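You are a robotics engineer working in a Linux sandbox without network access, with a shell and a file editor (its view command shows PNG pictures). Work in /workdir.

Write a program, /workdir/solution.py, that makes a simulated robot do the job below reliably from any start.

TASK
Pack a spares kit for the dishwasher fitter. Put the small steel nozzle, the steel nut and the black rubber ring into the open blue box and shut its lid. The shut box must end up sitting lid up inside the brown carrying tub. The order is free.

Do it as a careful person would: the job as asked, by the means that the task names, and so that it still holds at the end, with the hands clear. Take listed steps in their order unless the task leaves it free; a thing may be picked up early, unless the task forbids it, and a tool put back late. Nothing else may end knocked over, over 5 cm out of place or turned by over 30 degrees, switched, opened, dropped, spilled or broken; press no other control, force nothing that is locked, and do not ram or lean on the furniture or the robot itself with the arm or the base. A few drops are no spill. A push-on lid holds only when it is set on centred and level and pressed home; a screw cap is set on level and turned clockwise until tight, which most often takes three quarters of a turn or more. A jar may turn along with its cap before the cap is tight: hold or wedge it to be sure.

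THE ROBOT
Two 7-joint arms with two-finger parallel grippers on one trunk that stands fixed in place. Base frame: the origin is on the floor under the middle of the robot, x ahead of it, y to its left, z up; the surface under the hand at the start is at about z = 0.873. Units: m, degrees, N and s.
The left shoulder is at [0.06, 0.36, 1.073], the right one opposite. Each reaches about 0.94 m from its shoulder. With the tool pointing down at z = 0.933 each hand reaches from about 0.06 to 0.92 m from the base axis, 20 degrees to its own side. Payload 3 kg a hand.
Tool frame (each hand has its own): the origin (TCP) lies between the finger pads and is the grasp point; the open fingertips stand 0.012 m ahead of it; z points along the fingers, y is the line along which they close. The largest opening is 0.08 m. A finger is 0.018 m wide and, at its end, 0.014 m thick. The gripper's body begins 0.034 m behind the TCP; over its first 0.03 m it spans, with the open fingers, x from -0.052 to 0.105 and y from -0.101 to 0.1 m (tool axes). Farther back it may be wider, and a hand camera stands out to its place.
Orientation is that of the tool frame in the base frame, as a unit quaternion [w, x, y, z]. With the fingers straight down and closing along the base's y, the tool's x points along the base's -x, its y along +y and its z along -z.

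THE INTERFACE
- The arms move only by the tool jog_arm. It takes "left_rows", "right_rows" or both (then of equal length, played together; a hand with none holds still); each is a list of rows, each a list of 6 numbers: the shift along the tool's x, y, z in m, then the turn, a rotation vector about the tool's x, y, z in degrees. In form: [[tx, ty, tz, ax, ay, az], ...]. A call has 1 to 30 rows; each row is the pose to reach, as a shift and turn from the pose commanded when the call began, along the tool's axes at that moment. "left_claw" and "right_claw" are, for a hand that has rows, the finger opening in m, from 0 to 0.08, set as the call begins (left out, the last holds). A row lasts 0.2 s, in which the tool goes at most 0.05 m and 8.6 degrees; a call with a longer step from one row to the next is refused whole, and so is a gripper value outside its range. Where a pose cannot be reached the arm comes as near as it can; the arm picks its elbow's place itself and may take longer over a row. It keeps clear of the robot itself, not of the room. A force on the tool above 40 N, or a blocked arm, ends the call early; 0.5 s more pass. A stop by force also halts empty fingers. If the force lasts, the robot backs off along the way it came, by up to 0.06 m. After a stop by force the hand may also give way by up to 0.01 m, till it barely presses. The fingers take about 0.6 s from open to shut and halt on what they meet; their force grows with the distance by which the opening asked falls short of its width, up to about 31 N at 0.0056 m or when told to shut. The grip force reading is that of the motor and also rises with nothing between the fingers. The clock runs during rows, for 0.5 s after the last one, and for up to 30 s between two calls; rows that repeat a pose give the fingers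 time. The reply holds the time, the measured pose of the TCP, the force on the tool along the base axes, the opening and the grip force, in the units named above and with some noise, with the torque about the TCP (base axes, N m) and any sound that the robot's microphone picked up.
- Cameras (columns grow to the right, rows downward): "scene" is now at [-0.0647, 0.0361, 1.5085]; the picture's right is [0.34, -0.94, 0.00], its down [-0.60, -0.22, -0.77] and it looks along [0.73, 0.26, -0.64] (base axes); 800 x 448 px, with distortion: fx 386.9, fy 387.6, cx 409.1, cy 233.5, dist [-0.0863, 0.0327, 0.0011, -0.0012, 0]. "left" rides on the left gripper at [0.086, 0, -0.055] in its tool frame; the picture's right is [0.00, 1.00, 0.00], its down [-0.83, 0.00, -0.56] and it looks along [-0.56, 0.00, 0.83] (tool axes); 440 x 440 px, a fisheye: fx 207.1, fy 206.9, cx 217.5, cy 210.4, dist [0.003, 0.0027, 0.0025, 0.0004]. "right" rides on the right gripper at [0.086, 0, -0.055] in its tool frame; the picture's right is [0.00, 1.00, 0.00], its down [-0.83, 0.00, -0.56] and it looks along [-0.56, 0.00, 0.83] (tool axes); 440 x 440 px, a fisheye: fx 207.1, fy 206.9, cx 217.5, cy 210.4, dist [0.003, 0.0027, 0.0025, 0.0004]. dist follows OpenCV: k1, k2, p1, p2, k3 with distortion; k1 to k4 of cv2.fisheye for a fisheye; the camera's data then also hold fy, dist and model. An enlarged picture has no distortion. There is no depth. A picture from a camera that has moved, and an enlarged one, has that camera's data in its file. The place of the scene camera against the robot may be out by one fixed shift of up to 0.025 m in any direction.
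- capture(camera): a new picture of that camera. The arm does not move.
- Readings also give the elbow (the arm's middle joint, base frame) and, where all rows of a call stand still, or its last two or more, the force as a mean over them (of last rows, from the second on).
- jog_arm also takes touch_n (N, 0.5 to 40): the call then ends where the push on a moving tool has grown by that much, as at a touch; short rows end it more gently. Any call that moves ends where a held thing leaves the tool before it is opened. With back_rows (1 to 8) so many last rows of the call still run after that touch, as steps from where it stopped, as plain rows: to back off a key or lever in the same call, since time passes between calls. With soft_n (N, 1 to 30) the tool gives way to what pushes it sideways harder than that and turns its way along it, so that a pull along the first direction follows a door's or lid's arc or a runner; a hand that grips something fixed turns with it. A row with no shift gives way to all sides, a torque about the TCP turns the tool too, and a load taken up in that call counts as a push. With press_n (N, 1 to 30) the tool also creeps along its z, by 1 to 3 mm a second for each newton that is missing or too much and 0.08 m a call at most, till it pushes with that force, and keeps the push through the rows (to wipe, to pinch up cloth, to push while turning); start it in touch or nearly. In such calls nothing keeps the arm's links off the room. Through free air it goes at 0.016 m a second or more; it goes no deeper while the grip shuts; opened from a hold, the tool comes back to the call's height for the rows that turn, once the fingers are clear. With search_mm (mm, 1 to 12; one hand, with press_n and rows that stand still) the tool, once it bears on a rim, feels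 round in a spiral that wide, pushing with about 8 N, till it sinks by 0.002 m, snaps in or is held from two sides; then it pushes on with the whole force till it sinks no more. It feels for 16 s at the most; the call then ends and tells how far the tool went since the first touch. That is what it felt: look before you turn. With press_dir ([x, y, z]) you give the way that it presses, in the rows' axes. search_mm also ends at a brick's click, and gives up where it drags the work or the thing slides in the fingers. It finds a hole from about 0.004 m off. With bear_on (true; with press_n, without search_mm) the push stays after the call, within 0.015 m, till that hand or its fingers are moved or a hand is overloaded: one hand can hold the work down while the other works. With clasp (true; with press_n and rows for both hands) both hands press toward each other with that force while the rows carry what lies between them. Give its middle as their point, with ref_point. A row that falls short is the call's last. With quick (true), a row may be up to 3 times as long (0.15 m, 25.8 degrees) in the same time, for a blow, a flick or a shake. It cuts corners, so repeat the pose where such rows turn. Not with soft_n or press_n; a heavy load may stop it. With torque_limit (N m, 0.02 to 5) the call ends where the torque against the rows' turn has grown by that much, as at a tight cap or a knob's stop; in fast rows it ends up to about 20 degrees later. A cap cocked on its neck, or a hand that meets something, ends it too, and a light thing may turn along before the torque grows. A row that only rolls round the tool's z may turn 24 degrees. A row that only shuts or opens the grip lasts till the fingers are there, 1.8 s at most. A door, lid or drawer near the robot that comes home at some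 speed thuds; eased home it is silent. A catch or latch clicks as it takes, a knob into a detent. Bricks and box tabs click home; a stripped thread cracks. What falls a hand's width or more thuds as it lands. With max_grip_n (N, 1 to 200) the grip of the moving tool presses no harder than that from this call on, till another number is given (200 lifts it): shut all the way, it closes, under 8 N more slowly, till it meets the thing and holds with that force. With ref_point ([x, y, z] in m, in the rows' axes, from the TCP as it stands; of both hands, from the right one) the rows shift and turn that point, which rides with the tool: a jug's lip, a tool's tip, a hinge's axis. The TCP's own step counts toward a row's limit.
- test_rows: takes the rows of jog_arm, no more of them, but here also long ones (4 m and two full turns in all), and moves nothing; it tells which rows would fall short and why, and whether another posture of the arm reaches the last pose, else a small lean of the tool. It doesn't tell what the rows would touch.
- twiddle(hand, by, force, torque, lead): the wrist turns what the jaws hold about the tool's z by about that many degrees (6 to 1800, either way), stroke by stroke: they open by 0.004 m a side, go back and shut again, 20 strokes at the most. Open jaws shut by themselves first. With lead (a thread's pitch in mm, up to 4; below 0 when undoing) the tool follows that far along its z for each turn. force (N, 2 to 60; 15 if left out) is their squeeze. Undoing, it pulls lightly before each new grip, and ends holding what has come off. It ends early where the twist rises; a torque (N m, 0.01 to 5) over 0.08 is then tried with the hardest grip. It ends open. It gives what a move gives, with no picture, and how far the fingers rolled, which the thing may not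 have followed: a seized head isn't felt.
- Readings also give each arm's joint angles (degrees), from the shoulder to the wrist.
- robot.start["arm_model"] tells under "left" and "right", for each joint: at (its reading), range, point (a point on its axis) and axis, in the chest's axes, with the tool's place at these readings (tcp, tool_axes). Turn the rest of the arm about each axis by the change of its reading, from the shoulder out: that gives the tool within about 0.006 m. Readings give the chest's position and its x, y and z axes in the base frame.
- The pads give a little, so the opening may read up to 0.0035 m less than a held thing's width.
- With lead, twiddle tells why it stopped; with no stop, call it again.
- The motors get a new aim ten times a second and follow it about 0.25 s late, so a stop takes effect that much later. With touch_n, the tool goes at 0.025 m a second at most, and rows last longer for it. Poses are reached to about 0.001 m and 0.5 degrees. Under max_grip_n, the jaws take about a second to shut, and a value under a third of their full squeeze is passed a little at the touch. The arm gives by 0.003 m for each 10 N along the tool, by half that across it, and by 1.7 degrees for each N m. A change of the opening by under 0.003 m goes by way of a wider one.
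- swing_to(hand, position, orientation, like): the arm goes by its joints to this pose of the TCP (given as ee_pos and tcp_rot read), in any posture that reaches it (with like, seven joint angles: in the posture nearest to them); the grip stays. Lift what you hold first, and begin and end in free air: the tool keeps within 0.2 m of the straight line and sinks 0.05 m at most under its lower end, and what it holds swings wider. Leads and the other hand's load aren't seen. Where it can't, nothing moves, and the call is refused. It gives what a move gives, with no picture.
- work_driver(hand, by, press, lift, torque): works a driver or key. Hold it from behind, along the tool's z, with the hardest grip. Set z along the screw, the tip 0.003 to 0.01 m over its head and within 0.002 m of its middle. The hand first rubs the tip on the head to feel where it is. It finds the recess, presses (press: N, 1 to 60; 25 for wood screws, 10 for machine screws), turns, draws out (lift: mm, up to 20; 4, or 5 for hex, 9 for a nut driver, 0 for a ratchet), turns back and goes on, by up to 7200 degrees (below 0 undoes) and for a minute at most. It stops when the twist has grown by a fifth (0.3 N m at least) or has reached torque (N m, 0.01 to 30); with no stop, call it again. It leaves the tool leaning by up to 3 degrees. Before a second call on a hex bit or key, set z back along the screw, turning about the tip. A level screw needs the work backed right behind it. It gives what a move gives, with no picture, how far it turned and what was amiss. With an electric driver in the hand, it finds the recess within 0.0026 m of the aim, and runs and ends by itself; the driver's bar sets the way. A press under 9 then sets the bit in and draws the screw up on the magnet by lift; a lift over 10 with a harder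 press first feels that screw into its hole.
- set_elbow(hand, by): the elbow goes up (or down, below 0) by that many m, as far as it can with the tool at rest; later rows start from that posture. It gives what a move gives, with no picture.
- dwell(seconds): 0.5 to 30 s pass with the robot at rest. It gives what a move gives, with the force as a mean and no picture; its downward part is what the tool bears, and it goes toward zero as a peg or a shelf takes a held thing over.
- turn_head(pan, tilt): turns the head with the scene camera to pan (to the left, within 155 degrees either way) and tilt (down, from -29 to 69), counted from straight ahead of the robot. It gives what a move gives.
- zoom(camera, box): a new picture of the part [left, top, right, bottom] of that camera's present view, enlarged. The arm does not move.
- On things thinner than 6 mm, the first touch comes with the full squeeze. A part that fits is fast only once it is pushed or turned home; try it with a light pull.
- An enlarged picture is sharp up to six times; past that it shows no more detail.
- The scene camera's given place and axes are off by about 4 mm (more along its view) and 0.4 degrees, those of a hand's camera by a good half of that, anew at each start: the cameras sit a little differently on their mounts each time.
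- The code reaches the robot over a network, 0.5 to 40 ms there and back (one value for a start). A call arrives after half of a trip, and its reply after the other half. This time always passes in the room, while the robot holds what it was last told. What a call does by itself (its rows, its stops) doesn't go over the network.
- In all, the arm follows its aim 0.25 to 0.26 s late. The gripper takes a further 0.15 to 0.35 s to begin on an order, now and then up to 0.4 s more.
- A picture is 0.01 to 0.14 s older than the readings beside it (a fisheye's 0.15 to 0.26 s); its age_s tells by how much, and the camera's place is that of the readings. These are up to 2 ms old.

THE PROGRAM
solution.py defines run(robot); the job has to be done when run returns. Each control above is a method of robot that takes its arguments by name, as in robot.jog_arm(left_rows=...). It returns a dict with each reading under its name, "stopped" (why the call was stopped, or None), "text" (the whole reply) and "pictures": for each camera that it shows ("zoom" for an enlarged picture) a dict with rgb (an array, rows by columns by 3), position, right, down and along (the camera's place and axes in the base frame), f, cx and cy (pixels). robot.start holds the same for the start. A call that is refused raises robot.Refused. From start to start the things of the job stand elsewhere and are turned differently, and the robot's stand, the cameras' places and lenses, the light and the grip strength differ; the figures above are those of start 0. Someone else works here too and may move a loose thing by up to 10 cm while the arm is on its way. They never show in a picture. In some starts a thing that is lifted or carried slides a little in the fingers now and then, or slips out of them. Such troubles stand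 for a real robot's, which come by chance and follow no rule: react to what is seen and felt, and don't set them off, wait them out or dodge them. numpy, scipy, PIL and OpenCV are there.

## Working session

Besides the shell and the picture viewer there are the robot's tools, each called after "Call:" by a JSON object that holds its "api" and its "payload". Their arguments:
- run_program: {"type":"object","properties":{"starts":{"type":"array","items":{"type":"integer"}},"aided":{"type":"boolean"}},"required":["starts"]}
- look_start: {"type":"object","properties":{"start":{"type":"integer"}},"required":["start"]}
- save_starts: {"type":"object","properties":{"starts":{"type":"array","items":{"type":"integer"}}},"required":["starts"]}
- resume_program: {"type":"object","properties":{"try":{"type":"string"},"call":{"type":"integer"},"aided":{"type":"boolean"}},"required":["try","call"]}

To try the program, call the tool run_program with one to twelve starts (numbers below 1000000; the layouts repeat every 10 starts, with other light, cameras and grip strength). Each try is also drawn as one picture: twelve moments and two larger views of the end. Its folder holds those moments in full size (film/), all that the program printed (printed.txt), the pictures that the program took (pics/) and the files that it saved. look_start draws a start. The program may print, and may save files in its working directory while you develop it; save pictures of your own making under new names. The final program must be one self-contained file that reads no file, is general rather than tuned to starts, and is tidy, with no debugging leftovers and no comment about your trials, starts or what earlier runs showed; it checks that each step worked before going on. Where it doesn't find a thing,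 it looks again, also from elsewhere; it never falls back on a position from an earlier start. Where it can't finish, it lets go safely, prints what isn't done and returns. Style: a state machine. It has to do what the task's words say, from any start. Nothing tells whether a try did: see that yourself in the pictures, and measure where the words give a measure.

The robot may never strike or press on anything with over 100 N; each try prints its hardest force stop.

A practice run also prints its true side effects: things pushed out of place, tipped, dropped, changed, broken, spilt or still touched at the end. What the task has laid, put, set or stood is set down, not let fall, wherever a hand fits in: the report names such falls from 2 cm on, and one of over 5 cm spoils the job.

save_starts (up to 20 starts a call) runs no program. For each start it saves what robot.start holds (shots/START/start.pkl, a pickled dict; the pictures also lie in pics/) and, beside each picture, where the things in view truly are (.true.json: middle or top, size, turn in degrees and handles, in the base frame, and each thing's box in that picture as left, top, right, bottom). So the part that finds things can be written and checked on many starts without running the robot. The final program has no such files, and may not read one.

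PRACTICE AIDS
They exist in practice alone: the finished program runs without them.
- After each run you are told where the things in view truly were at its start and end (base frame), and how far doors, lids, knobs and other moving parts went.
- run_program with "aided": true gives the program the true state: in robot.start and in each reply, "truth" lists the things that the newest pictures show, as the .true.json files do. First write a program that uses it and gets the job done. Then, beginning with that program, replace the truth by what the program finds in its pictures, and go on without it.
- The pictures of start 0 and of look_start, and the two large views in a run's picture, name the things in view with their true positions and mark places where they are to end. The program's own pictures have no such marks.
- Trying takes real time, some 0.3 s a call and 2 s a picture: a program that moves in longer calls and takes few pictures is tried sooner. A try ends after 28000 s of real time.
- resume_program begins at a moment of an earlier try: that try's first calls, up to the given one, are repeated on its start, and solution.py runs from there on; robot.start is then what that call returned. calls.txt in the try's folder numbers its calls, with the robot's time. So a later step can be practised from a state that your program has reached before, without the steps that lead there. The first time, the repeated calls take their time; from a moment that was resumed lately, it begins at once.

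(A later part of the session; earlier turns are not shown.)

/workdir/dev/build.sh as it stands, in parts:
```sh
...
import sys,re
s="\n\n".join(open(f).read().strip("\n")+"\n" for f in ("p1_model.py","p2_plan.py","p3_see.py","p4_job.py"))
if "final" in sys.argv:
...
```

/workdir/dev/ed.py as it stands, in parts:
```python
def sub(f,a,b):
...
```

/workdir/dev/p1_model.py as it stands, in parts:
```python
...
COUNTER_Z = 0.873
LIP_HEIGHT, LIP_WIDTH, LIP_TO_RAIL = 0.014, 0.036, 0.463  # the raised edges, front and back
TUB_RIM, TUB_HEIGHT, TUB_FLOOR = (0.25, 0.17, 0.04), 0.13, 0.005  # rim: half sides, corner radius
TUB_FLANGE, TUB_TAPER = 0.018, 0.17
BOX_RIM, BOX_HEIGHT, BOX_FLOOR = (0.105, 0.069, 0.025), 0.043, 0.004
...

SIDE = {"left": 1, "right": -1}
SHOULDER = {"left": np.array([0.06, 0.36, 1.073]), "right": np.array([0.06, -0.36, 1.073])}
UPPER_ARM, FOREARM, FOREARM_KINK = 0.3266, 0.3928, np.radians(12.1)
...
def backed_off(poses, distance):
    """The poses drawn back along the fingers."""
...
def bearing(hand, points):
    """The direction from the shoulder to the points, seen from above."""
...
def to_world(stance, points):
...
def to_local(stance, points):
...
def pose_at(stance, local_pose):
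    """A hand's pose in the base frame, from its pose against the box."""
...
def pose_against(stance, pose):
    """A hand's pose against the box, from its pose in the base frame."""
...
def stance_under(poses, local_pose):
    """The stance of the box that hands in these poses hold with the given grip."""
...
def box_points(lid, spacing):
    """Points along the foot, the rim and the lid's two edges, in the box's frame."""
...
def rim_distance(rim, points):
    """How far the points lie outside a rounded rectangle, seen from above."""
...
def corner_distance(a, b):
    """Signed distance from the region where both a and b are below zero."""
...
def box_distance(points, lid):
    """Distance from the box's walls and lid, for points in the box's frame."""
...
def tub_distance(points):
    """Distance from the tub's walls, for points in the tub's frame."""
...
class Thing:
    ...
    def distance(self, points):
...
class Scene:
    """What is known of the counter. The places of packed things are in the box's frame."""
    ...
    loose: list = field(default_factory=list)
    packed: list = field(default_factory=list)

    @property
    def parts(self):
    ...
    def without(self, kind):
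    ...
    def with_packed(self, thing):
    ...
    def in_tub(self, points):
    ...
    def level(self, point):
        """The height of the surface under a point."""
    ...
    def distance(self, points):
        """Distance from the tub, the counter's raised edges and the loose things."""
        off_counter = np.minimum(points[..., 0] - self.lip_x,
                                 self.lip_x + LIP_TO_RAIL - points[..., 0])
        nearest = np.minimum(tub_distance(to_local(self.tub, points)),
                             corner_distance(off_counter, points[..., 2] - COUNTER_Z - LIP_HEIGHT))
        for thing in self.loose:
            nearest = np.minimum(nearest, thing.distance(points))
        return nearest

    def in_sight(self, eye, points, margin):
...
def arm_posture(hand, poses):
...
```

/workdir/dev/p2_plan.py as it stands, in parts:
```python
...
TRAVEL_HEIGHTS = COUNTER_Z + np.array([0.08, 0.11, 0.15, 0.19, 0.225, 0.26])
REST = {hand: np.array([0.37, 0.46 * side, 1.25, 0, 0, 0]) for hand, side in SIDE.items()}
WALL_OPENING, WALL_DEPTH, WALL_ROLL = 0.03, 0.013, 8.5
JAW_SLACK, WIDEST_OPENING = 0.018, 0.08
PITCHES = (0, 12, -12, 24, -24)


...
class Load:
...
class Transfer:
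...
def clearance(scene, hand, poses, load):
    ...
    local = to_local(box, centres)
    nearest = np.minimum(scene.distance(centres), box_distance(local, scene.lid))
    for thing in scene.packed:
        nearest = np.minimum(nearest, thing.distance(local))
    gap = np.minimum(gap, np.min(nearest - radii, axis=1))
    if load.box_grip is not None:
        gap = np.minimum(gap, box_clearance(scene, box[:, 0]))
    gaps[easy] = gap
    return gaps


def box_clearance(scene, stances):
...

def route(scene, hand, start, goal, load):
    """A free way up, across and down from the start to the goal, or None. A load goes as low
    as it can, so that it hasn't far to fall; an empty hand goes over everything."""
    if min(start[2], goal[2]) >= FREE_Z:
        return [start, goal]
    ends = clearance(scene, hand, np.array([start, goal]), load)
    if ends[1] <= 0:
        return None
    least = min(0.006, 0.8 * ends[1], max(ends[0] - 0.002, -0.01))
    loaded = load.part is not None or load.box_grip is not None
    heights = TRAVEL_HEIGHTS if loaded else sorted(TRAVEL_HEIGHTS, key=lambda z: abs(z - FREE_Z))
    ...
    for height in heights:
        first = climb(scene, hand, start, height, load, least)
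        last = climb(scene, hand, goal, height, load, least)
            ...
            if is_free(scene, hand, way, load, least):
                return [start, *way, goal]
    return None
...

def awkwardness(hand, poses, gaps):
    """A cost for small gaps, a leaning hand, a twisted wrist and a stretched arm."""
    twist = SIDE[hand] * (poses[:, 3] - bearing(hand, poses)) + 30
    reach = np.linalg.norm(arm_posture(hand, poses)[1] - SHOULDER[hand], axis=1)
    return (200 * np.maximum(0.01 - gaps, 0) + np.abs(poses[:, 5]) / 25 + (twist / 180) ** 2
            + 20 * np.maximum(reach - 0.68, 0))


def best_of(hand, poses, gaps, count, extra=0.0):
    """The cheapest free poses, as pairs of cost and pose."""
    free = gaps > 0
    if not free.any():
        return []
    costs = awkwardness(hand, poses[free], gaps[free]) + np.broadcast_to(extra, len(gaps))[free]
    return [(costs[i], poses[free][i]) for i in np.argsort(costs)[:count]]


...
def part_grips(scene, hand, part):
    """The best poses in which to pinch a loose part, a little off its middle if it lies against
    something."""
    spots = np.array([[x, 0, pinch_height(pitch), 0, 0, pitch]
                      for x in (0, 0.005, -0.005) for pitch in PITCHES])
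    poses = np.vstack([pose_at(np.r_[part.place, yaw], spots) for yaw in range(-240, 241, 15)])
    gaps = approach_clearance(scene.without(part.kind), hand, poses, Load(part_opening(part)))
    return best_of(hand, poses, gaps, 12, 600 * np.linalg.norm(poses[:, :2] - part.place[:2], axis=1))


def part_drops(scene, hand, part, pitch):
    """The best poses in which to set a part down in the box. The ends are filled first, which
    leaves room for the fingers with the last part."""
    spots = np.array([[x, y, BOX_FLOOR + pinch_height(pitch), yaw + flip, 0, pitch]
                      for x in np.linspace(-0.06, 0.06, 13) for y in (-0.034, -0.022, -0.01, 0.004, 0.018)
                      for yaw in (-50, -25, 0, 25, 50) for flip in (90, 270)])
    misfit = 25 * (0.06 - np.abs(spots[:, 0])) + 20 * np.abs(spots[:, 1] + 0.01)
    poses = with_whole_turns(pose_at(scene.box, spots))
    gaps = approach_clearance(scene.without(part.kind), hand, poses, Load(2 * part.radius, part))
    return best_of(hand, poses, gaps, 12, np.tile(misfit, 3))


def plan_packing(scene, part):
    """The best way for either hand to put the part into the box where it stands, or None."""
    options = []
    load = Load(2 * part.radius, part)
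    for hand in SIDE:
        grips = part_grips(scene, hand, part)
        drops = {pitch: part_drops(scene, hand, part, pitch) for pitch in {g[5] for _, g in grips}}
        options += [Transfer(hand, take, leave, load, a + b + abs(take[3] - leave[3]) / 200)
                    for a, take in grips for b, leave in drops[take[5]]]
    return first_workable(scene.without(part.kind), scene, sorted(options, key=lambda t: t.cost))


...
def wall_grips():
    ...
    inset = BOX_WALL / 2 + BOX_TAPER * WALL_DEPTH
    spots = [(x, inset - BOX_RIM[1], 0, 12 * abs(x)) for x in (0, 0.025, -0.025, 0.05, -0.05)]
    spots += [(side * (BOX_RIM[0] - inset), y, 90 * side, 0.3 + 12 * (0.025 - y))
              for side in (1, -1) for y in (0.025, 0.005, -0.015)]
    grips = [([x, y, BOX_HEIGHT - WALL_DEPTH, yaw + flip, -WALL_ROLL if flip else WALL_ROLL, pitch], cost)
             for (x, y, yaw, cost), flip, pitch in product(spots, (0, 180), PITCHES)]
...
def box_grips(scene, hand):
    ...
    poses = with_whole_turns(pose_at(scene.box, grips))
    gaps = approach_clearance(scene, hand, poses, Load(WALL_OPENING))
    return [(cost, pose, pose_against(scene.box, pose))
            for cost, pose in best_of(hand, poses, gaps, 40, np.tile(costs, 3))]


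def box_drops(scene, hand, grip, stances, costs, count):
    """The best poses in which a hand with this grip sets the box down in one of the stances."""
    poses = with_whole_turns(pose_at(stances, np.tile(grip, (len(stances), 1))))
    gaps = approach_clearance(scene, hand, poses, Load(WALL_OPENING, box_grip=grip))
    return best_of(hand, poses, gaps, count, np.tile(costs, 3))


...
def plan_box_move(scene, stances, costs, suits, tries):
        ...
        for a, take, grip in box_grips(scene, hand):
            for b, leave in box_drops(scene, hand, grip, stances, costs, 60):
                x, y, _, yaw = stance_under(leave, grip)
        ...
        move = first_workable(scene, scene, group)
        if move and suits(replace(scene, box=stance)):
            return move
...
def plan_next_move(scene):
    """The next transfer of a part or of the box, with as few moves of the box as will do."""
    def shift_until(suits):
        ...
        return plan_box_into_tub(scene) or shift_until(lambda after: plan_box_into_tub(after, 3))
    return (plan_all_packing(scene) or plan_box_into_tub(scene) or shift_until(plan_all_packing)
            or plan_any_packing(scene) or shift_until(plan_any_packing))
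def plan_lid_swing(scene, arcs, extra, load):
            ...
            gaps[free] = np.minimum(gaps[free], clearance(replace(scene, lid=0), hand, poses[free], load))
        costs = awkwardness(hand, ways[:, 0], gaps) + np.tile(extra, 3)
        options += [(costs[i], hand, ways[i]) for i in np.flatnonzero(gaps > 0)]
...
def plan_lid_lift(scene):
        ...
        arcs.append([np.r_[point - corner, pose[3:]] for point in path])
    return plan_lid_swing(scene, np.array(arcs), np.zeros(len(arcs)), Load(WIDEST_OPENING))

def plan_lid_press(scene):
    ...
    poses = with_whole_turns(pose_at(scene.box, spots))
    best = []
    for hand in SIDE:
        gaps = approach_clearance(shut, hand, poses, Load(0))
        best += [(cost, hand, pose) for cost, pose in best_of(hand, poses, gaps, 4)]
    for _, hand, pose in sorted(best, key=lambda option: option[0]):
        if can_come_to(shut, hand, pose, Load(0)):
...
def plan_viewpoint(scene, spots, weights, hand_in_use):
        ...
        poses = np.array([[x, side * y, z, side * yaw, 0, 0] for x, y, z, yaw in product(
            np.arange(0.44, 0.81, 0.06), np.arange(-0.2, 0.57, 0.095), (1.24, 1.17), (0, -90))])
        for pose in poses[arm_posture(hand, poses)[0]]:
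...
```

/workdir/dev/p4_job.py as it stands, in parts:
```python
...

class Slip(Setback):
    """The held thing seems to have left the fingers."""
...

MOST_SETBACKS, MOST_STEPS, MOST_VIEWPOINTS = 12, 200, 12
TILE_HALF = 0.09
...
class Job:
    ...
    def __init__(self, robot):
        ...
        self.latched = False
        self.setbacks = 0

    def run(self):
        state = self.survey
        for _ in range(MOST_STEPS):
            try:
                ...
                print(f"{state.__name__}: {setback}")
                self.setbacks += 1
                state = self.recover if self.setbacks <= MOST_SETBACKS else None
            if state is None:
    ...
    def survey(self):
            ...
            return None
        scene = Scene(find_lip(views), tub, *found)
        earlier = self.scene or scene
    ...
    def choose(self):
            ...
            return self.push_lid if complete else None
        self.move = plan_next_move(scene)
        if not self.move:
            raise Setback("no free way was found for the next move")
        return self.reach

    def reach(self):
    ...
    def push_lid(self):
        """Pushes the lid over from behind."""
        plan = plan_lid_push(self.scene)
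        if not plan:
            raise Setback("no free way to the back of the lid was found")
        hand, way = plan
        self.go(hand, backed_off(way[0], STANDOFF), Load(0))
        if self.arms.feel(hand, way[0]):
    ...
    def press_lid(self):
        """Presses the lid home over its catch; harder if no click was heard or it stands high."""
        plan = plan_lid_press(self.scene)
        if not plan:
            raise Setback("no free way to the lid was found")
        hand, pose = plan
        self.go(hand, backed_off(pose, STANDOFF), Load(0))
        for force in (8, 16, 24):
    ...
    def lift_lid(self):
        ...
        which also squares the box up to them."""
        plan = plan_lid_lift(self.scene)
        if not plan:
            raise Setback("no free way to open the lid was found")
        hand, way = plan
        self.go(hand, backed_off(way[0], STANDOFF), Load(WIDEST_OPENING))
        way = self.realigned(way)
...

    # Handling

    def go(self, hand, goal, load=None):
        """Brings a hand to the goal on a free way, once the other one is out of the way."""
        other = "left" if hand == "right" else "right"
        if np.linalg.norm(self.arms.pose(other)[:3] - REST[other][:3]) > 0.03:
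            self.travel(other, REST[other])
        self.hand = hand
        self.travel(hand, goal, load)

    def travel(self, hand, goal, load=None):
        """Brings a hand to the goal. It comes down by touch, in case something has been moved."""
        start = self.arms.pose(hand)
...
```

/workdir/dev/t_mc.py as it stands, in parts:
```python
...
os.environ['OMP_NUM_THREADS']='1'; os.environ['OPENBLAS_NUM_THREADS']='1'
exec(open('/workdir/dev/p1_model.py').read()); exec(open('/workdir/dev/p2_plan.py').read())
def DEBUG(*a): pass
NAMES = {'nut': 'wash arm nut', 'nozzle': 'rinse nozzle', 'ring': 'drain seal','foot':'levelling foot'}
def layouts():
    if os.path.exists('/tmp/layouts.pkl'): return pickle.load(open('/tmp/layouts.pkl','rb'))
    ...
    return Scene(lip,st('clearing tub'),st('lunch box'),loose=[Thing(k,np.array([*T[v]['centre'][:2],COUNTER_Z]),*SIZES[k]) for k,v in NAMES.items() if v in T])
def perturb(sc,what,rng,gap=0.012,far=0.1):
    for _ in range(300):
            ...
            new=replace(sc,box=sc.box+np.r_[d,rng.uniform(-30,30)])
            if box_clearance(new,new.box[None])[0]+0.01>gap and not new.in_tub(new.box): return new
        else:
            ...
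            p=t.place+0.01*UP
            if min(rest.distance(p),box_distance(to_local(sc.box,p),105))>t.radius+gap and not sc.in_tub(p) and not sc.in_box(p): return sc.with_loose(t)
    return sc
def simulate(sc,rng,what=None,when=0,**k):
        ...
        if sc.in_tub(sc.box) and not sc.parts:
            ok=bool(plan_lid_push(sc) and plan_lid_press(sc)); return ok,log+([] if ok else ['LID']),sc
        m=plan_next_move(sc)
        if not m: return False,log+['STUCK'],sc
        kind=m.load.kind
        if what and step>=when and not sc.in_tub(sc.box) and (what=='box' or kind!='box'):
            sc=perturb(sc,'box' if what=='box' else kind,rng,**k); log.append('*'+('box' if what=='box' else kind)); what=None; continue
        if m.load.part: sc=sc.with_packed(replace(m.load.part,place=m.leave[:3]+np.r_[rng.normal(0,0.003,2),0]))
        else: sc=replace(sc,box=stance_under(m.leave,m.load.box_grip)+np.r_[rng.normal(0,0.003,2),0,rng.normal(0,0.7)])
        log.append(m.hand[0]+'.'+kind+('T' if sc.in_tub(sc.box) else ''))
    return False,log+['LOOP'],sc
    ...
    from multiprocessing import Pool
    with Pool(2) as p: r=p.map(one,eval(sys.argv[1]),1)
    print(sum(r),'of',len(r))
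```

```bash
cd /workdir/dev; mkdir -p v2a; cp p1_model.py p2_plan.py p3_see.py p4_job.py v2a/; cat ed.py; cat t_st.py; python - <<'P'
from ed import sub
sub('p1_model.py','''TUB_RIM, TUB_HEIGHT''','''HOUSING_Y = 0.66  # the dishwasher's housing stands beyond this, at the counter's left end
TUB_RIM, TUB_HEIGHT''')
sub('p1_model.py','''    packed: list = field(default_factory=list)
''','''    packed: list = field(default_factory=list)
    slack: float = 0.0  # how much of the safety margins a plan may use up
''')
sub('p1_model.py','''        """Distance from the tub, the counter's raised edges and the loose things."""''','''        """Distance from the tub, the counter's raised edges, the housing and the loose things."""''')
sub('p1_model.py','''        nearest = np.minimum(tub_distance(to_local(self.tub, points)),
                             corner_distance(off_counter, points[..., 2] - COUNTER_Z - LIP_HEIGHT))
        for thing in self.loose:
            nearest = np.minimum(nearest, thing.distance(points))
        return nearest
''','''        edges = corner_distance(off_counter, points[..., 2] - COUNTER_Z - LIP_HEIGHT)
        return np.min([tub_distance(to_local(self.tub, points)), edges, HOUSING_Y - points[..., 1],
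                       *(thing.distance(points) for thing in self.loose)], axis=0)
''')
sub('p1_model.py','''SIDE = {"left": 1, "right": -1}
''','''SIDE, OTHER = {"left": 1, "right": -1}, {"left": "right", "right": "left"}
''')
sub('p2_plan.py','''REST = {hand: np.array([0.37, 0.46 * side, 1.25, 0, 0, 0]) for hand, side in SIDE.items()}''',
'''REST = {hand: np.array([0.29, 0.52 * side, 1.27, 0, 0, 0]) for hand, side in SIDE.items()}''')
sub('p2_plan.py','''    nearest = np.minimum(scene.distance(centres), box_distance(local, scene.lid))
    for thing in scene.packed:
        nearest = np.minimum(nearest, thing.distance(local))
    gap = np.minimum(gap, np.min(nearest - radii, axis=1))
    if load.box_grip is not None:
        gap = np.minimum(gap, box_clearance(scene, box[:, 0]))
    gaps[easy] = gap
    return gaps
''','''    x, y, z = np.moveaxis(centres - REST[OTHER[hand]][:3], -1, 0)
    other_hand = corner_distance(np.hypot(x, y) - 0.12, -0.02 - z)
    nearest = np.min([scene.distance(centres), box_distance(local, scene.lid), other_hand,
                      *(thing.distance(local) for thing in scene.packed)], axis=0)
    gap = np.minimum(gap, np.min(nearest - radii, axis=1))
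    if load.box_grip is not None:
        gap = np.minimum(gap, box_clearance(scene, box[:, 0]))
    gaps[easy] = gap + scene.slack
    return gaps
''')
sub('p2_plan.py','np.arange(-0.2, 0.57, 0.095)','np.arange(-0.2, 0.5, 0.095)')
sub('p4_job.py','''        other = "left" if hand == "right" else "right"
''','''        other = OTHER[hand]
''')
P
python - <<'P'
from t_mc import *
np.set_printoptions(precision=3,suppress=True,linewidth=200)
s=scene_of(0)
for h in SIDE: print(h,arm_posture(h,REST[h][None])[:2],clearance(s,h,REST[h][None],Load(0.08)))
print(clearance(replace(scene_of(4),loose=[]),'right',np.array([[0.4875,0.273,1.162,176,8.8,24.3]]),Load(0.03)))
P
```

```text
def sub(f,a,b):
    s=open(f).read(); assert s.count(a)==1,(f,a,s.count(a)); open(f,'w').write(s.replace(a,b))
from t_mc import *
sc=scene_of(0); sc=replace(sc,box=np.array([0.657,0.006,0.873,138.0]))
ring=[t for t in sc.loose if t.kind=='ring'][0]
print(sc.lip_x, 'box clearance',box_clearance(sc,sc.box[None])+0.01)
m=plan_next_move(sc); print(m.load.kind,m.hand,to_local(sc.box,m.leave[:3]))
sc=sc.with_packed(replace(ring,place=np.array([0.703,-0.008,0.877]))); print(sc.packed)
for p in sc.parts:
    for h in SIDE:
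        g=part_grips(sc,h,p); print(p.kind,h,len(g),sorted({x[1][5] for x in g}),{pt:len(part_drops(sc,h,p,pt)) for pt in PITCHES})
for h in SIDE:
    G=box_grips(sc,h); print(h,len(G))
    for c,take,grip in G[:8]:
        L=Load(WALL_OPENING,box_grip=grip); s=backed_off(take,STANDOFF)
        print('  ',grip.round(3),clearance(sc,h,np.array([take,backed_off(take,0.03),s]),L).round(3),can_come_to(sc,h,take,Load(WALL_OPENING)),[climb(sc,h,s,z,L,-0.005) is not None for z in TRAVEL_HEIGHTS])
print(plan_next_move(sc))
left (array([ True]), array([[0.218, 0.47 , 1.477]])) [0.029]
right (array([ True]), array([[ 0.218, -0.47 ,  1.477]])) [0.367]
[-1.]
```

```bash
cd /workdir/dev; python - <<'P'
from ed import sub
sub('p2_plan.py','''def route(scene, hand, start, goal, load):
    """A free way up, across and down from the start to the goal, or None. A load goes as low
    as it can, so that it hasn't far to fall; an empty hand goes over everything."""
    if min(start[2], goal[2]) >= FREE_Z:
        return [start, goal]
    ends = clearance(scene, hand, np.array([start, goal]), load)
    if ends[1] <= 0:
        return None
    least = min(0.006, 0.8 * ends[1], max(ends[0] - 0.002, -0.01))
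''','''def way_out(scene, hand, pose, load):
    """The nearest free pose on a level line along which it gets no tighter; the pose itself if
    it is free or there is none."""
    angles = np.radians(range(0, 360, 30))
    lines = pose + np.arange(0, 0.08, 0.007)[:, None, None] * np.pad(
        np.column_stack([np.cos(angles), np.sin(angles)]), ((0, 0), (0, 4)))
    gaps = clearance(scene, hand, lines.reshape(-1, 6), load).reshape(-1, len(angles))
    free = (gaps > 0.004) & (np.minimum.accumulate(gaps) > gaps[0] - 0.002)
    return lines[free][0] if free.any() else pose


def route(scene, hand, start, goal, load):
    """A free way up, across and down from the start to the goal, or None. A load goes as low
    as it can, so that it hasn't far to fall; an empty hand goes over everything."""
    if min(start[2], goal[2]) >= FREE_Z:
        return [start, goal]
    ends = clearance(scene, hand, np.array([start, goal]), load)
    if ends[1] <= 0:
        return None
    out = way_out(scene, hand, start, load) if ends[0] <= 0 else start
    least = min(0.006, 0.8 * ends[1], max(clearance(scene, hand, out[None], load)[0] - 0.002, -0.006))
''')
sub('p2_plan.py','''        first = climb(scene, hand, start, height, load, least)''','''        first = climb(scene, hand, out, height, load, least)''')
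sub('p2_plan.py','''                return [start, *way, goal]''','''                return [start, out, *way, goal]''')
sub('p2_plan.py','''PITCHES = (0, 12, -12, 24, -24)
''','''PITCHES, STEEP_PITCHES = (0, 12, -12, 24, -24), (36, -36, 48, -48)
''')
sub('p2_plan.py','''                      for x in (0, 0.005, -0.005) for pitch in PITCHES])''','''                      for x in (0, 0.005, -0.005) for pitch in PITCHES + STEEP_PITCHES])''')
sub('p2_plan.py','''    """The best way for either hand to put the part into the box where it stands, or None."""
    options = []
    load = Load(2 * part.radius, part)
    for hand in SIDE:
        grips = part_grips(scene, hand, part)
        drops = {pitch: part_drops(scene, hand, part, pitch) for pitch in {g[5] for _, g in grips}}
        options += [Transfer(hand, take, leave, load, a + b + abs(take[3] - leave[3]) / 200)
                    for a, take in grips for b, leave in drops[take[5]]]
''','''    """The best way for either hand to put the part into the box where it stands, or None.
    Where it can, the hand leans the same at both ends, so that the part stays level."""
    options = []
    load = Load(2 * part.radius, part)
    for hand in SIDE:
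        grips = part_grips(scene, hand, part)
        drops = part_drops(scene, hand, part) if grips else []
        options += [Transfer(hand, take, leave, load, a + b + np.abs(take - leave)[3:] @ [0.005, 0, 0.15])
                    for (a, take), (b, leave) in product(grips, drops) if abs(take[5] - leave[5]) <= 36]
''')
sub('p2_plan.py','''def part_drops(scene, hand, part, pitch):
    """The best poses in which to set a part down in the box. The ends are filled first, which
    leaves room for the fingers with the last part."""
    spots = np.array([[x, y, BOX_FLOOR + pinch_height(pitch), yaw + flip, 0, pitch]
                      for x in np.linspace(-0.06, 0.06, 13) for y in (-0.034, -0.022, -0.01, 0.004, 0.018)
                      for yaw in (-50, -25, 0, 25, 50) for flip in (90, 270)])
    misfit = 25 * (0.06 - np.abs(spots[:, 0])) + 20 * np.abs(spots[:, 1] + 0.01)
    poses = with_whole_turns(pose_at(scene.box, spots))
    gaps = approach_clearance(scene.without(part.kind), hand, poses, Load(2 * part.radius, part))
    return best_of(hand, poses, gaps, 12, np.tile(misfit, 3))
''','''def part_drops(scene, hand, part):
    """For each lean of the hand, the best poses in which to set a part down in the box. The ends
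    are filled first, which leaves room for the fingers with the last part."""
    spots = np.array([[x, y, BOX_FLOOR, yaw + flip, 0, 0]
                      for x in np.linspace(-0.06, 0.06, 13) for y in (-0.034, -0.022, -0.01, 0.004, 0.018)
                      for yaw in (-50, -25, 0, 25, 50) for flip in (90, 270)])
    misfit = 25 * (0.06 - np.abs(spots[:, 0])) + 20 * np.abs(spots[:, 1] + 0.01)
    drops = []
    for pitch in PITCHES:
        poses = with_whole_turns(pose_at(scene.box, spots + [0, 0, pinch_height(pitch), 0, 0, pitch]))
        gaps = approach_clearance(scene.without(part.kind), hand, poses, Load(2 * part.radius, part))
        drops += best_of(hand, poses, gaps, 10, np.tile(misfit, 3))
    return drops
''')
sub('p2_plan.py','''    spots = [(x, inset - BOX_RIM[1], 0, 12 * abs(x)) for x in (0, 0.025, -0.025, 0.05, -0.05)]
    spots += [(side * (BOX_RIM[0] - inset), y, 90 * side, 0.3 + 12 * (0.025 - y))
              for side in (1, -1) for y in (0.025, 0.005, -0.015)]
''','''    spots = [(x, inset - BOX_RIM[1], 0, 14 * abs(x)) for x in np.linspace(-0.069, 0.069, 7)]
    spots += [(side * (BOX_RIM[0] - inset), y, 90 * side, 0.3 + 14 * (0.025 - y))
              for side in (1, -1) for y in (0.025, 0.005, -0.015, -0.034)]
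''')
P
time python t_st.py; time python t_mc.py "range(0,10)"
```

```text
0.3940000000000002 box clearance [-0.01480979]
nut right [-0.06       -0.01        0.01910898]
[Thing(kind='ring', place=array([-0.04355249, -0.02037598,  0.004     ]), radius=0.026, height=0.009, upright=True)]
0 ok   r.ring r.nut l.nozzle r.boxT 4s
2 ok   r.ring r.nut l.nozzle l.boxT 4s
1 ok   r.ring r.nut r.nozzle r.box l.boxT 12s
3 ok   r.ring r.nut r.nozzle r.boxT 4s
5 ok   r.ring r.nut r.nozzle r.boxT 3s
6 ok   r.ring r.nut r.nozzle r.boxT 3s
7 ok   r.ring r.nut r.nozzle l.boxT 3s
8 ok   r.ring r.nut r.nozzle r.boxT 4s
4 ok   r.boxT r.nutT r.ringT r.nozzleT 18s
9 ok   r.ring r.nut r.nozzle l.boxT 5s
10 of 10Traceback (most recent call last):
  File "/workdir/dev/t_st.py", line 9, in <module>
    g=part_grips(sc,h,p); print(p.kind,h,len(g),sorted({x[1][5] for x in g}),{pt:len(part_drops(sc,h,p,pt)) for pt in PITCHES})
                                                                                     ~~~~~~~~~~^^^^^^^^^^^
TypeError: part_drops() takes 3 positional arguments but 4 were given

real	0m4.204s
user	0m3.837s
sys	0m0.348s

real	0m31.210s
user	0m59.049s
sys	0m1.644s
```

```bash
cd /workdir/dev; python - <<'P'
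from ed import sub
sub('p1_model.py','''    slack: float = 0.0  # how much of the safety margins a plan may use up
''','''    slack: float = 0.0  # how much of the safety margins a plan may use up
    failures: tuple = ()  # the poses that a hand had aimed for when something went wrong
''')
sub('p2_plan.py','''def awkwardness(hand, poses, gaps):
    """A cost for small gaps, a leaning hand, a twisted wrist and a stretched arm."""
    twist = SIDE[hand] * (poses[:, 3] - bearing(hand, poses)) + 30
    reach = np.linalg.norm(arm_posture(hand, poses)[1] - SHOULDER[hand], axis=1)
    return (200 * np.maximum(0.01 - gaps, 0) + np.abs(poses[:, 5]) / 25 + (twist / 180) ** 2
            + 20 * np.maximum(reach - 0.68, 0))


def best_of(hand, poses, gaps, count, extra=0.0):
    """The cheapest free poses, as pairs of cost and pose."""
    free = gaps > 0
    if not free.any():
        return []
    costs = awkwardness(hand, poses[free], gaps[free]) + np.broadcast_to(extra, len(gaps))[free]
    return [(costs[i], poses[free][i]) for i in np.argsort(costs)[:count]]
''','''def awkwardness(scene, hand, poses, gaps):
    """A cost for small gaps, a leaning hand, a twisted wrist, a stretched arm and for being like
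    a pose that has failed."""
    twist = SIDE[hand] * (poses[:, 3] - bearing(hand, poses)) + 30
    reach = np.linalg.norm(arm_posture(hand, poses)[1] - SHOULDER[hand], axis=1)
    repeats = sum(np.linalg.norm((backed_off(poses, STANDOFF) - failure) / np.repeat([0.03, 30], 3), axis=1) < 1
                  for failure in scene.failures)
    return (200 * np.maximum(0.01 - gaps, 0) + np.abs(poses[:, 5]) / 25 + (twist / 180) ** 2
            + 20 * np.maximum(reach - 0.68, 0) + repeats)


def best_of(scene, hand, poses, load, count, extra=0.0):
    """The cheapest of the poses that can be approached, as pairs of cost and pose."""
    gaps = approach_clearance(scene, hand, poses, load)
    free = gaps > 0
    if not free.any():
        return []
    costs = awkwardness(scene, hand, poses[free], gaps[free]) + np.resize(extra, len(gaps))[free]
    return [(costs[i], poses[free][i]) for i in np.argsort(costs)[:count]]
''')
sub('p2_plan.py','''    gaps = approach_clearance(scene.without(part.kind), hand, poses, Load(part_opening(part)))
    return best_of(hand, poses, gaps, 12, 600 * np.linalg.norm(poses[:, :2] - part.place[:2], axis=1))
''','''    return best_of(scene.without(part.kind), hand, poses, Load(part_opening(part)), 12,
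                   600 * np.abs(spots[:, 0]))
''')
sub('p2_plan.py','''        gaps = approach_clearance(scene.without(part.kind), hand, poses, Load(2 * part.radius, part))
        drops += best_of(hand, poses, gaps, 10, np.tile(misfit, 3))
''','''        drops += best_of(scene.without(part.kind), hand, poses, Load(2 * part.radius, part), 10, misfit)
''')
sub('p2_plan.py','''    gaps = approach_clearance(scene, hand, poses, Load(WALL_OPENING))
    return [(cost, pose, pose_against(scene.box, pose))
            for cost, pose in best_of(hand, poses, gaps, 40, np.tile(costs, 3))]
''','''    return [(cost, pose, pose_against(scene.box, pose))
            for cost, pose in best_of(scene, hand, poses, Load(WALL_OPENING), 40, costs)]
''')
sub('p2_plan.py','''def box_drops(scene, hand, grip, stances, costs, count):''','''def box_drops(scene, hand, grip, stances, costs):''')
sub('p2_plan.py','''    gaps = approach_clearance(scene, hand, poses, Load(WALL_OPENING, box_grip=grip))
    return best_of(hand, poses, gaps, count, np.tile(costs, 3))
''','''    return best_of(scene, hand, poses, Load(WALL_OPENING, box_grip=grip), 60, costs)
''')
sub('p2_plan.py','box_drops(scene, hand, grip, stances, costs, 60)','box_drops(scene, hand, grip, stances, costs)')
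sub('p2_plan.py','''awkwardness(hand, ways[:, 0], gaps) + np.tile(extra, 3)''','''awkwardness(scene, hand, ways[:, 0], gaps) + np.resize(extra, len(gaps))''')
sub('p2_plan.py','''np.array(arcs), np.zeros(len(arcs)), Load(WIDEST_OPENING))''','''np.array(arcs), 0.0, Load(WIDEST_OPENING))''')
sub('p2_plan.py','''    best = []
    for hand in SIDE:
        gaps = approach_clearance(shut, hand, poses, Load(0))
        best += [(cost, hand, pose) for cost, pose in best_of(hand, poses, gaps, 4)]
''','''    best = [(cost, hand, pose) for hand in SIDE for cost, pose in best_of(shut, hand, poses, Load(0), 4)]
''')
sub('p2_plan.py','''    """The next transfer of a part or of the box, with as few moves of the box as will do."""''','''    """The next transfer of a part or of the box. The box is rather packed on the counter than in
    the tub, where a part that slips may roll out of reach."""''')
sub('p2_plan.py','''    return (plan_all_packing(scene) or plan_box_into_tub(scene) or shift_until(plan_all_packing)''','''    return (plan_all_packing(scene) or shift_until(plan_all_packing) or plan_box_into_tub(scene)''')

sub('p4_job.py','''class Slip(Setback):''','''class Impasse(Setback):
    """No free way was found for the next step."""


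class Slip(Setback):''')
sub('p4_job.py','''        self.move = plan_next_move(scene)
        if not self.move:
            raise Setback("no free way was found for the next move")
        return self.reach
''','''        self.move = self.plan(plan_next_move, "move a part or the box")
        return self.reach
''')
sub('p4_job.py','''        plan = plan_lid_push(self.scene)
        if not plan:
            raise Setback("no free way to the back of the lid was found")
        hand, way = plan
''','''        hand, way = self.plan(plan_lid_push, "get behind the lid")
''')
sub('p4_job.py','''        plan = plan_lid_press(self.scene)
        if not plan:
            raise Setback("no free way to the lid was found")
        hand, pose = plan
''','''        hand, pose = self.plan(plan_lid_press, "press the lid")
''')
sub('p4_job.py','''        plan = plan_lid_lift(self.scene)
        if not plan:
            raise Setback("no free way to open the lid was found")
        hand, way = plan
''','''        hand, way = self.plan(plan_lid_lift, "open the lid")
''')
sub('p4_job.py','''    # Handling

''','''    # Handling

    def plan(self, planner, purpose):
        """What the planner finds, using up some of the safety margins only if it has to."""
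        for slack in (0.0, 0.006):
            self.scene = replace(self.scene, slack=slack)
            found = planner(self.scene)
            if found:
                return found
        raise Impasse(f"no free way was found to {purpose}")

''')
sub('p4_job.py','''                self.setbacks += 1
''','''                self.setbacks += 4 if isinstance(setback, Impasse) else 1
                if not isinstance(setback, Slip):
                    self.failures += (self.aim,)
''')
sub('p4_job.py','''        self.setbacks = 0

''','''        self.setbacks = 0
        self.aim = REST[self.hand]  # the pose that a hand was last sent to
        self.failures = ()

''')
sub('p4_job.py','''        self.hand = hand
        self.travel(hand, goal, load)''','''        self.hand, self.aim = hand, goal
        self.travel(hand, goal, load)''')
sub('p4_job.py','''Scene(find_lip(views), tub, *found)''','''Scene(find_lip(views), tub, *found, failures=self.failures)''')
sub('p4_job.py','''MOST_SETBACKS, MOST_STEPS, MOST_VIEWPOINTS = 12,''','''MOST_SETBACKS, MOST_STEPS, MOST_VIEWPOINTS = 14,''')

sub('t_mc.py','''def perturb(sc,what,rng,gap=0.012,far=0.1):''','''def real_tub(sc,p):
    q=to_local(sc.tub,p); above=q[...,2]-TUB_HEIGHT; out=rim_distance(TUB_RIM,q)
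    wall=corner_distance(out+TUB_FLANGE-0.004-TUB_TAPER*np.minimum(above,0),above)
    return np.minimum(wall,corner_distance(out,np.abs(above+0.008)-0.008))
def plan(sc,planner):
    for s in (0,0.006):
        m=planner(replace(sc,slack=s))
        if m: return m,s
    return None,0
def perturb(sc,what,rng,gap=0.004,far=0.1):
    nt=lambda s: replace(s,tub=np.array([9,9,0,0.]))''')
sub('t_mc.py','''if box_clearance(new,new.box[None])[0]+0.01>gap and not''','''if box_clearance(nt(new),new.box[None])[0]+0.01>gap and real_tub(sc,to_world(new.box,np.vstack(box_points(105,0.01)))).min()>gap and not''')
sub('t_mc.py','''if min(rest.distance(p),box_distance''','''if min(nt(rest).distance(p),real_tub(sc,p),box_distance''')
sub('t_mc.py','''ok=bool(plan_lid_push(sc) and plan_lid_press(sc))''','''ok=bool(plan(sc,plan_lid_push)[0] and plan(sc,plan_lid_press)[0])''')
sub('t_mc.py','''        m=plan_next_move(sc)
''','''        m,slack=plan(sc,plan_next_move)
''')
sub('t_mc.py','''log.append(m.hand[0]+'.'+kind+('T' if sc.in_tub(sc.box) else ''))''','''log.append(m.hand[0]+'.'+kind+('T' if sc.in_tub(sc.box) else '')+('!' if slack else '')+(f'^{m.take[5]:.0f}/{m.leave[5]:.0f}' if m.take[5] or m.leave[5] else ''))''')
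P
cat > t_st.py <<'P'
from t_mc import *
sc=scene_of(0); sc=replace(sc,box=np.array([0.657,0.006,0.873,138.0]))
print(simulate(sc,np.random.default_rng(0))[:2])
ring=[t for t in sc.loose if t.kind=='ring'][0]
sc=sc.with_packed(replace(ring,place=np.array([0.703,-0.008,0.877])))
print(simulate(sc,np.random.default_rng(0))[:2])
P
time python t_st.py; time python t_mc.py "range(0,10)"
```

```text
(True, ['r.nut^12/12', 'r.ring^12/12', 'l.nozzle!^36/12', 'r.box!', 'l.boxT'])
(True, ['r.box!', 'r.nut', 'r.nozzle', 'l.boxT'])
0 ok   r.ring^12/12 r.nut^12/12 l.nozzle^48/12 r.boxT 3s
2 ok   r.ring r.nut l.nozzle l.boxT 5s
1 ok   r.ring^-12/-12 r.nut^0/12 r.nozzle^-12/-12 r.box l.boxT 11s
3 ok   r.ring^0/-12 r.nut^-12/-12 r.nozzle^0/12 r.boxT 4s
5 ok   r.ring^0/12 r.nut r.nozzle^12/12 r.boxT^-12/-12 3s
6 ok   r.ring^-12/-12 r.nut^0/12 r.nozzle^-12/-12 r.boxT 3s
7 ok   r.ring r.nut r.nozzle l.boxT^-12/-12 2s
8 ok   r.ring^0/12 r.nut^0/12 r.nozzle^-12/-12 r.boxT 2s
9 ok   r.ring r.nut r.nozzle^-24/-24 l.boxT 5s
4 ok   r.box l.box r.ring r.nut r.nozzle^-12/-12 l.boxT 24s
10 of 10
real	0m13.352s
user	0m12.888s
sys	0m0.449s

real	0m35.878s
user	1m1.156s
sys	0m1.612s
```

```bash
cd /workdir/dev; python summ.py 018 019; python - <<'P'
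from ed import sub
sub('p2_plan.py','''    """The best poses in which to pinch a loose part, a little off its middle if it lies against
    something."""
    spots = np.array([[x, 0, pinch_height(pitch), 0, 0, pitch]
                      for x in (0, 0.005, -0.005) for pitch in PITCHES + STEEP_PITCHES])
    poses = np.vstack([pose_at(np.r_[part.place, yaw], spots) for yaw in range(-240, 241, 15)])
    return best_of(scene.without(part.kind), hand, poses, Load(part_opening(part)), 12,
                   600 * np.abs(spots[:, 0]))
''','''    """For each lean of the hand, the best poses in which to pinch a loose part, a little off its
    middle if it lies against something."""
    grips = []
    for pitch in PITCHES + STEEP_PITCHES:
        spots = np.array([[x, 0, pinch_height(pitch), 0, 0, pitch] for x in (0, 0.005, -0.005)])
        poses = np.vstack([pose_at(np.r_[part.place, yaw], spots) for yaw in range(-240, 241, 15)])
        grips += best_of(scene.without(part.kind), hand, poses, Load(part_opening(part)), 8,
                         600 * np.abs(spots[:, 0]))
    return grips
''')
P
time python t_st.py; time python t_mc.py "range(0,10)"
```

```text
018_start30 | l.box | l.ring s6 | l.nut s6 | l.box | l.nozzle s7
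018_start31 | r.box | r.ring | r.nut | r.nozzle | l.box
019_start32 | r.ring | r.nut | l.nozzle | l.box
019_start33 | r.box | r.ring | r.nut | r.nozzle | l.box
019_start34 | r.box s6 !carry: row 13 (right hand): the held thing left the tool !recover: the jaws are empty !Not done: the ring is not in the box; the nut is not in the 
019_start35 | r.box^-12 | r.ring | r.nut | r.nozzle | l.box
019_start36 | r.ring^-12 | r.box | r.nut | r.nozzle
019_start37 | r.ring | r.nut | r.nozzle | l.box^-12
019_start38 | r.box | r.ring | r.nut | r.nozzle s6 | r.box
019_start39 | r.ring !grip: row 5 (right hand): the held thing left the tool | r.ring | r.nozzle^-24 | r.nut | l.box s5
(True, ['r.nut^12/12', 'r.ring^12/12', 'l.nozzle!^36/12', 'r.box!', 'l.boxT'])
(True, ['r.box!', 'r.nut', 'r.nozzle', 'l.boxT'])
0 ok   r.ring^12/12 r.nut^12/12 l.nozzle^48/12 r.boxT 5s
1 ok   r.ring^-12/-12 r.nut^12/12 r.nozzle^-12/-12 r.box l.boxT 9s
2 ok   r.ring r.nut l.nozzle l.boxT 7s
3 ok   r.ring^-12/-12 r.nut^-12/-12 r.nozzle^12/12 r.boxT 4s
5 ok   r.ring^12/12 r.nut^12/12 r.nozzle r.boxT^-12/-12 4s
6 ok   r.ring^-12/-12 r.nut^12/12 r.nozzle^-12/-12 r.boxT 4s
7 ok   r.ring r.nut r.nozzle l.boxT^-12/-12 4s
8 ok   r.ring^12/12 r.nut^12/12 r.nozzle^-12/-12 r.boxT 3s
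9 ok   r.ring r.nut r.nozzle^-24/-24 l.boxT 6s
4 ok   r.box l.box r.ring r.nut r.nozzle^-12/-12 l.boxT 35s
10 of 10
real	0m16.949s
user	0m16.509s
sys	0m0.428s

real	0m47.673s
user	1m20.511s
sys	0m1.002s
```

```bash
cd /workdir/dev; python - <<'P'
from ed import sub
sub('p2_plan.py','''    middle if it lies against something."""
    grips = []
    for pitch in PITCHES + STEEP_PITCHES:''','''    middle if it lies against something. Steep leans are a last resort."""
    grips = []
    for pitch in PITCHES + (STEEP_PITCHES if scene.slack > 0 else ()):''')
sub('p2_plan.py','''        if move and suits(replace(scene, box=stance)):''','''        if move and suits(replace(scene, box=stance, slack=scene.slack - PLACING_ERROR)):''')
sub('p2_plan.py','''JAW_SLACK, WIDEST_OPENING''','''PLACING_ERROR = 0.003
JAW_SLACK, WIDEST_OPENING''')
sub('t_mc.py','''        kind=m.load.kind
''','''        kind=m.load.kind
        if VERB:
            rest=sc.without(kind); E=Load(part_opening(m.load.part) if m.load.part else WALL_OPENING)
            print('   ',m.hand,kind,m.take.round(3),m.leave.round(3),'cost',round(m.cost,2),'gaps',approach_clearance(rest,m.hand,m.take[None],E).round(3),approach_clearance(rest,m.hand,m.leave[None],m.load).round(3), '' if m.load.part else (m.load.box_grip.round(3),stance_under(m.leave,m.load.box_grip).round(3)))
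''')
sub('t_mc.py','''def DEBUG(*a): pass
''','''def DEBUG(*a): pass
VERB=os.environ.get('VERB'); np.set_printoptions(suppress=True,linewidth=250)
''')
sub('t_mc.py','with Pool(2) as p','with Pool(1 if VERB else 2) as p')
P
time VERB=1 python t_mc.py "range(0,10)"
```

```text
    left box [  0.707  -0.04    0.903 -66.     -8.5     0.   ] [  0.647  -0.023   0.903 -30.     -8.5     0.   ] cost 1.86 gaps [0.01] [0.01] (array([  -0.   ,   -0.066,    0.03 , -180.   ,   -8.5  ,    0.   ]), array([  0.614,  -0.08 ,   0.873, 150.   ]))
    left ring [  0.445  -0.27    0.886 -30.      0.      0.   ] [  0.584  -0.049   0.89  -94.927   0.      0.   ] cost 1.88 gaps [0.012] [0.005] 
    right nut [ 0.416 -0.21   0.886  0.     0.     0.   ] [ 0.677 -0.089  0.89  10.073  0.     0.   ] cost 2.36 gaps [0.006] [0.005] 
    left nozzle [  0.512   0.023   0.888 -60.      0.     12.   ] [ 0.642 -0.069  0.892 10.073  0.    12.   ] cost 5.28 gaps [0.003] [0.005] 
    left box [  0.646  -0.021   0.903 -29.927  -8.5     0.   ] [ 0.645  0.416  0.908  4.    -8.5    0.   ] cost 1.15 gaps [0.008] [0.008] (array([   0.   ,   -0.066,    0.03 , -180.   ,   -8.5  ,    0.   ]), array([  0.65 ,   0.35 ,   0.878, 184.   ]))
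0 ok   l.box l.ring r.nut l.nozzle^12/12 l.boxT 15s
    right ring [  0.748  -0.417   0.888  30.      0.    -12.   ] [  0.776  -0.084   0.892 118.      0.    -12.   ] cost 3.14 gaps [0.019] [0.005] 
    right nut [  0.556  -0.351   0.888 -15.      0.     12.   ] [  0.731  -0.163   0.892 -12.      0.     12.   ] cost 2.67 gaps [0.037] [0.005] 
    right nozzle [  0.554  -0.099   0.888 -30.      0.    -12.   ] [  0.729  -0.124   0.892 118.      0.    -12.   ] cost 6.94 gaps [0.] [0.002] 
    right box [ 0.783 -0.168  0.903 53.     8.5    0.   ] [ 0.551 -0.106  0.903  0.     8.5    0.   ] cost 1.66 gaps [0.01] [0.01] (array([-0.023, -0.066,  0.03 ,  0.   ,  8.5  ,  0.   ]), array([ 0.574, -0.04 ,  0.873,  0.   ]))
    left box [ 0.576 -0.105  0.903  0.206  8.5    0.   ] [  0.568   0.37    0.908 -91.      8.5     0.   ] cost 0.87 gaps [0.01] [0.01] (array([-0.   , -0.066,  0.03 ,  0.   ,  8.5  ,  0.   ]), array([  0.634,   0.369,   0.878, -91.   ]))
1 ok   r.ring^-12/-12 r.nut^12/12 r.nozzle^-12/-12 r.box l.boxT 8s
    right ring [ 0.632 -0.299  0.886 45.     0.     0.   ] [ 0.724 -0.046  0.89  47.     0.     0.   ] cost 1.44 gaps [0.038] [0.005] 
    right nut [ 0.538 -0.097  0.886 75.     0.     0.   ] [ 0.675  0.042  0.89  72.     0.     0.   ] cost 1.28 gaps [0.03] [0.005] 
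    left nozzle [0.47  0.05  0.886 0.    0.    0.   ] [ 0.703  0.043  0.89  -3.     0.     0.   ] cost 1.87 gaps [0.016] [0.004] 
    left box [  0.657  -0.03    0.903 -68.      8.5     0.   ] [   0.675    0.391    0.908 -164.       8.5      0.   ] cost 1.46 gaps [0.01] [0.006] (array([ 0.   , -0.066,  0.03 ,  0.   ,  8.5  ,  0.   ]), array([   0.694,    0.328,    0.878, -164.   ]))
2 ok   r.ring r.nut l.nozzle l.boxT! 38s
    right ring [  0.586  -0.39    0.888 105.      0.    -12.   ] [  0.721  -0.094   0.892 109.      0.    -12.   ] cost 2.74 gaps [0.023] [0.005] 
    right nut [  0.453  -0.111   0.888 -15.      0.    -12.   ] [  0.656  -0.157   0.892 134.      0.    -12.   ] cost 3.32 gaps [0.018] [0.005] 
    right nozzle [ 0.388 -0.007  0.888 15.     0.    12.   ] [ 0.686 -0.145  0.892  4.     0.    12.   ] cost 3.73 gaps [0.011] [0.004] 
    right box [ 0.747 -0.146  0.903 44.     8.5    0.   ] [  0.558   0.263   0.908 -17.      8.5     0.   ] cost 1.12 gaps [0.01] [0.01] (array([ 0.023, -0.066,  0.03 ,  0.   ,  8.5  ,  0.   ]), array([  0.555,   0.333,   0.878, -17.   ]))
3 ok   r.ring^-12/-12 r.nut^-12/-12 r.nozzle^12/12 r.boxT 4s
    right box [ 0.638 -0.235  0.903 89.     8.5    0.   ] [  0.635  -0.193   0.903 -60.      8.5     0.   ] cost 2.49 gaps [0.01] [0.01] (array([ 0.   , -0.066,  0.03 ,  0.   ,  8.5  ,  0.   ]), array([  0.692,  -0.16 ,   0.873, -60.   ]))
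    right ring [ 0.517 -0.46   0.886 60.     0.     0.   ] [ 0.663 -0.126  0.89  55.461  0.     0.   ] cost 1.51 gaps [0.017] [0.005] 
    right nut [ 0.494 -0.395  0.886 30.     0.     0.   ] [ 0.708 -0.203  0.89  30.461  0.     0.   ] cost 1.28 gaps [0.038] [0.005] 
    right nozzle [  0.547  -0.06    0.888  75.      0.    -12.   ] [  0.672  -0.189   0.892   5.461   0.    -12.   ] cost 6.38 gaps [0.001] [0.001] 
    right box [  0.67   -0.248   0.903 -59.539   8.5     0.   ] [0.619 0.185 0.908 3.    8.5   0.   ] cost 1.88 gaps [0.01] [0.01] (array([ 0.069, -0.066,  0.03 ,  0.   ,  8.5  ,  0.   ]), array([0.547, 0.247, 0.878, 3.   ]))
4 ok   r.box r.ring r.nut r.nozzle^-12/-12 r.boxT 43s
    right ring [ 0.591 -0.456  0.888 30.     0.    12.   ] [ 0.794 -0.27   0.892 38.     0.    12.   ] cost 2.93 gaps [0.021] [0.005] 
    right nut [ 0.487 -0.205  0.888 60.     0.    12.   ] [ 0.76  -0.175  0.892 63.     0.    12.   ] cost 2.25 gaps [0.021] [0.004] 
    right nozzle [ 0.53  -0.303  0.886 75.     0.     0.   ] [  0.79   -0.199   0.89  168.      0.      0.   ] cost 3.24 gaps [0.013] [0.005] 
    right box [  0.717  -0.143   0.903 193.      8.5   -12.   ] [  0.579   0.276   0.908 -15.      8.5   -12.   ] cost 4.1 gaps [0.009] [0.009] (array([  0.102,   0.025,   0.03 ,  90.   ,   8.5  , -12.   ]), array([   0.581,    0.381,    0.878, -105.   ]))
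5 ok   r.ring^12/12 r.nut^12/12 r.nozzle r.boxT^-12/-12 4s
    right ring [  0.807  -0.416   0.888   0.      0.    -12.   ] [  0.699  -0.221   0.892 149.      0.    -12.   ] cost 3.55 gaps [0.022] [0.005] 
    right nut [ 0.441 -0.189  0.888 15.     0.    12.   ] [ 0.702 -0.312  0.892 19.     0.    12.   ] cost 2.56 gaps [0.019] [0.005] 
    right nozzle [  0.574  -0.425   0.888  90.      0.    -12.   ] [  0.678  -0.289   0.892 149.      0.    -12.   ] cost 4.72 gaps [0.01] [0.] 
    right box [ 0.75  -0.267  0.903 84.     8.5    0.   ] [ 0.65   0.093  0.908 -4.     8.5    0.   ] cost 0.8 gaps [0.01] [0.01] (array([ 0.   , -0.066,  0.03 ,  0.   ,  8.5  ,  0.   ]), array([ 0.655,  0.159,  0.878, -4.   ]))
6 ok   r.ring^-12/-12 r.nut^12/12 r.nozzle^-12/-12 r.boxT 3s
    right ring [  0.57   -0.423   0.886 -30.      0.      0.   ] [  0.801  -0.203   0.89  -68.      0.      0.   ] cost 2.08 gaps [0.013] [0.005] 
    right nut [ 0.414 -0.145  0.886  0.     0.     0.   ] [ 0.702 -0.186  0.89  37.     0.     0.   ] cost 1.56 gaps [0.01] [0.005] 
    right nozzle [ 0.558 -0.194  0.886 45.     0.     0.   ] [ 0.742 -0.188  0.89  37.     0.     0.   ] cost 2.38 gaps [0.013] [0.005] 
    left box [  0.658  -0.231   0.903 -93.      8.5   -12.   ] [  0.52    0.144   0.908 -98.      8.5   -12.   ] cost 1.87 gaps [0.009] [0.004] (array([   0.102,    0.025,    0.03 , -270.   ,    8.5  ,  -12.   ]), array([  0.624,   0.155,   0.878, 172.   ]))
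7 ok   r.ring r.nut r.nozzle l.boxT!^-12/-12 26s
    right ring [ 0.792 -0.39   0.888 30.     0.    12.   ] [ 0.645 -0.266  0.892 13.     0.    12.   ] cost 2.84 gaps [0.028] [0.005] 
    right nut [ 0.626 -0.466  0.888 15.     0.    12.   ] [ 0.664 -0.178  0.892 13.     0.    12.   ] cost 2.53 gaps [0.031] [0.005] 
    right nozzle [  0.439  -0.297   0.888  60.      0.    -12.   ] [  0.641  -0.162   0.892 143.      0.    -12.   ] cost 4.3 gaps [0.007] [0.001] 
    right box [ 0.696 -0.236  0.903 78.     8.5    0.   ] [ 0.678  0.115  0.908 -8.     8.5    0.   ] cost 0.86 gaps [0.01] [0.01] (array([ 0.   , -0.066,  0.03 ,  0.   ,  8.5  ,  0.   ]), array([ 0.687,  0.18 ,  0.878, -8.   ]))
8 ok   r.ring^12/12 r.nut^12/12 r.nozzle^-12/-12 r.boxT 4s
    right ring [  0.543  -0.45    0.886 -30.      0.      0.   ] [  0.629  -0.252   0.89  -30.      0.      0.   ] cost 1.66 gaps [0.014] [0.005] 
    right nut [ 0.474 -0.185  0.886  0.     0.     0.   ] [ 0.705 -0.185  0.89  -5.     0.     0.   ] cost 1.44 gaps [0.038] [0.005] 
    right nozzle [  0.468  -0.004   0.889  90.      0.    -24.   ] [  0.679  -0.217   0.893 -30.      0.    -24.   ] cost 6.85 gaps [0.004] [0.] 
    left box [ 0.63  -0.183  0.903 35.    -8.5    0.   ] [ 0.536  0.359  0.908  1.    -8.5    0.   ] cost 0.7 gaps [0.01] [0.01] (array([  0.   ,  -0.066,   0.03 , 180.   ,  -8.5  ,   0.   ]), array([   0.537,    0.293,    0.878, -179.   ]))
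9 ok   r.ring r.nut r.nozzle^-24/-24 l.boxT 5s
10 of 10
real	2m30.806s
user	2m30.247s
sys	0m0.475s
```

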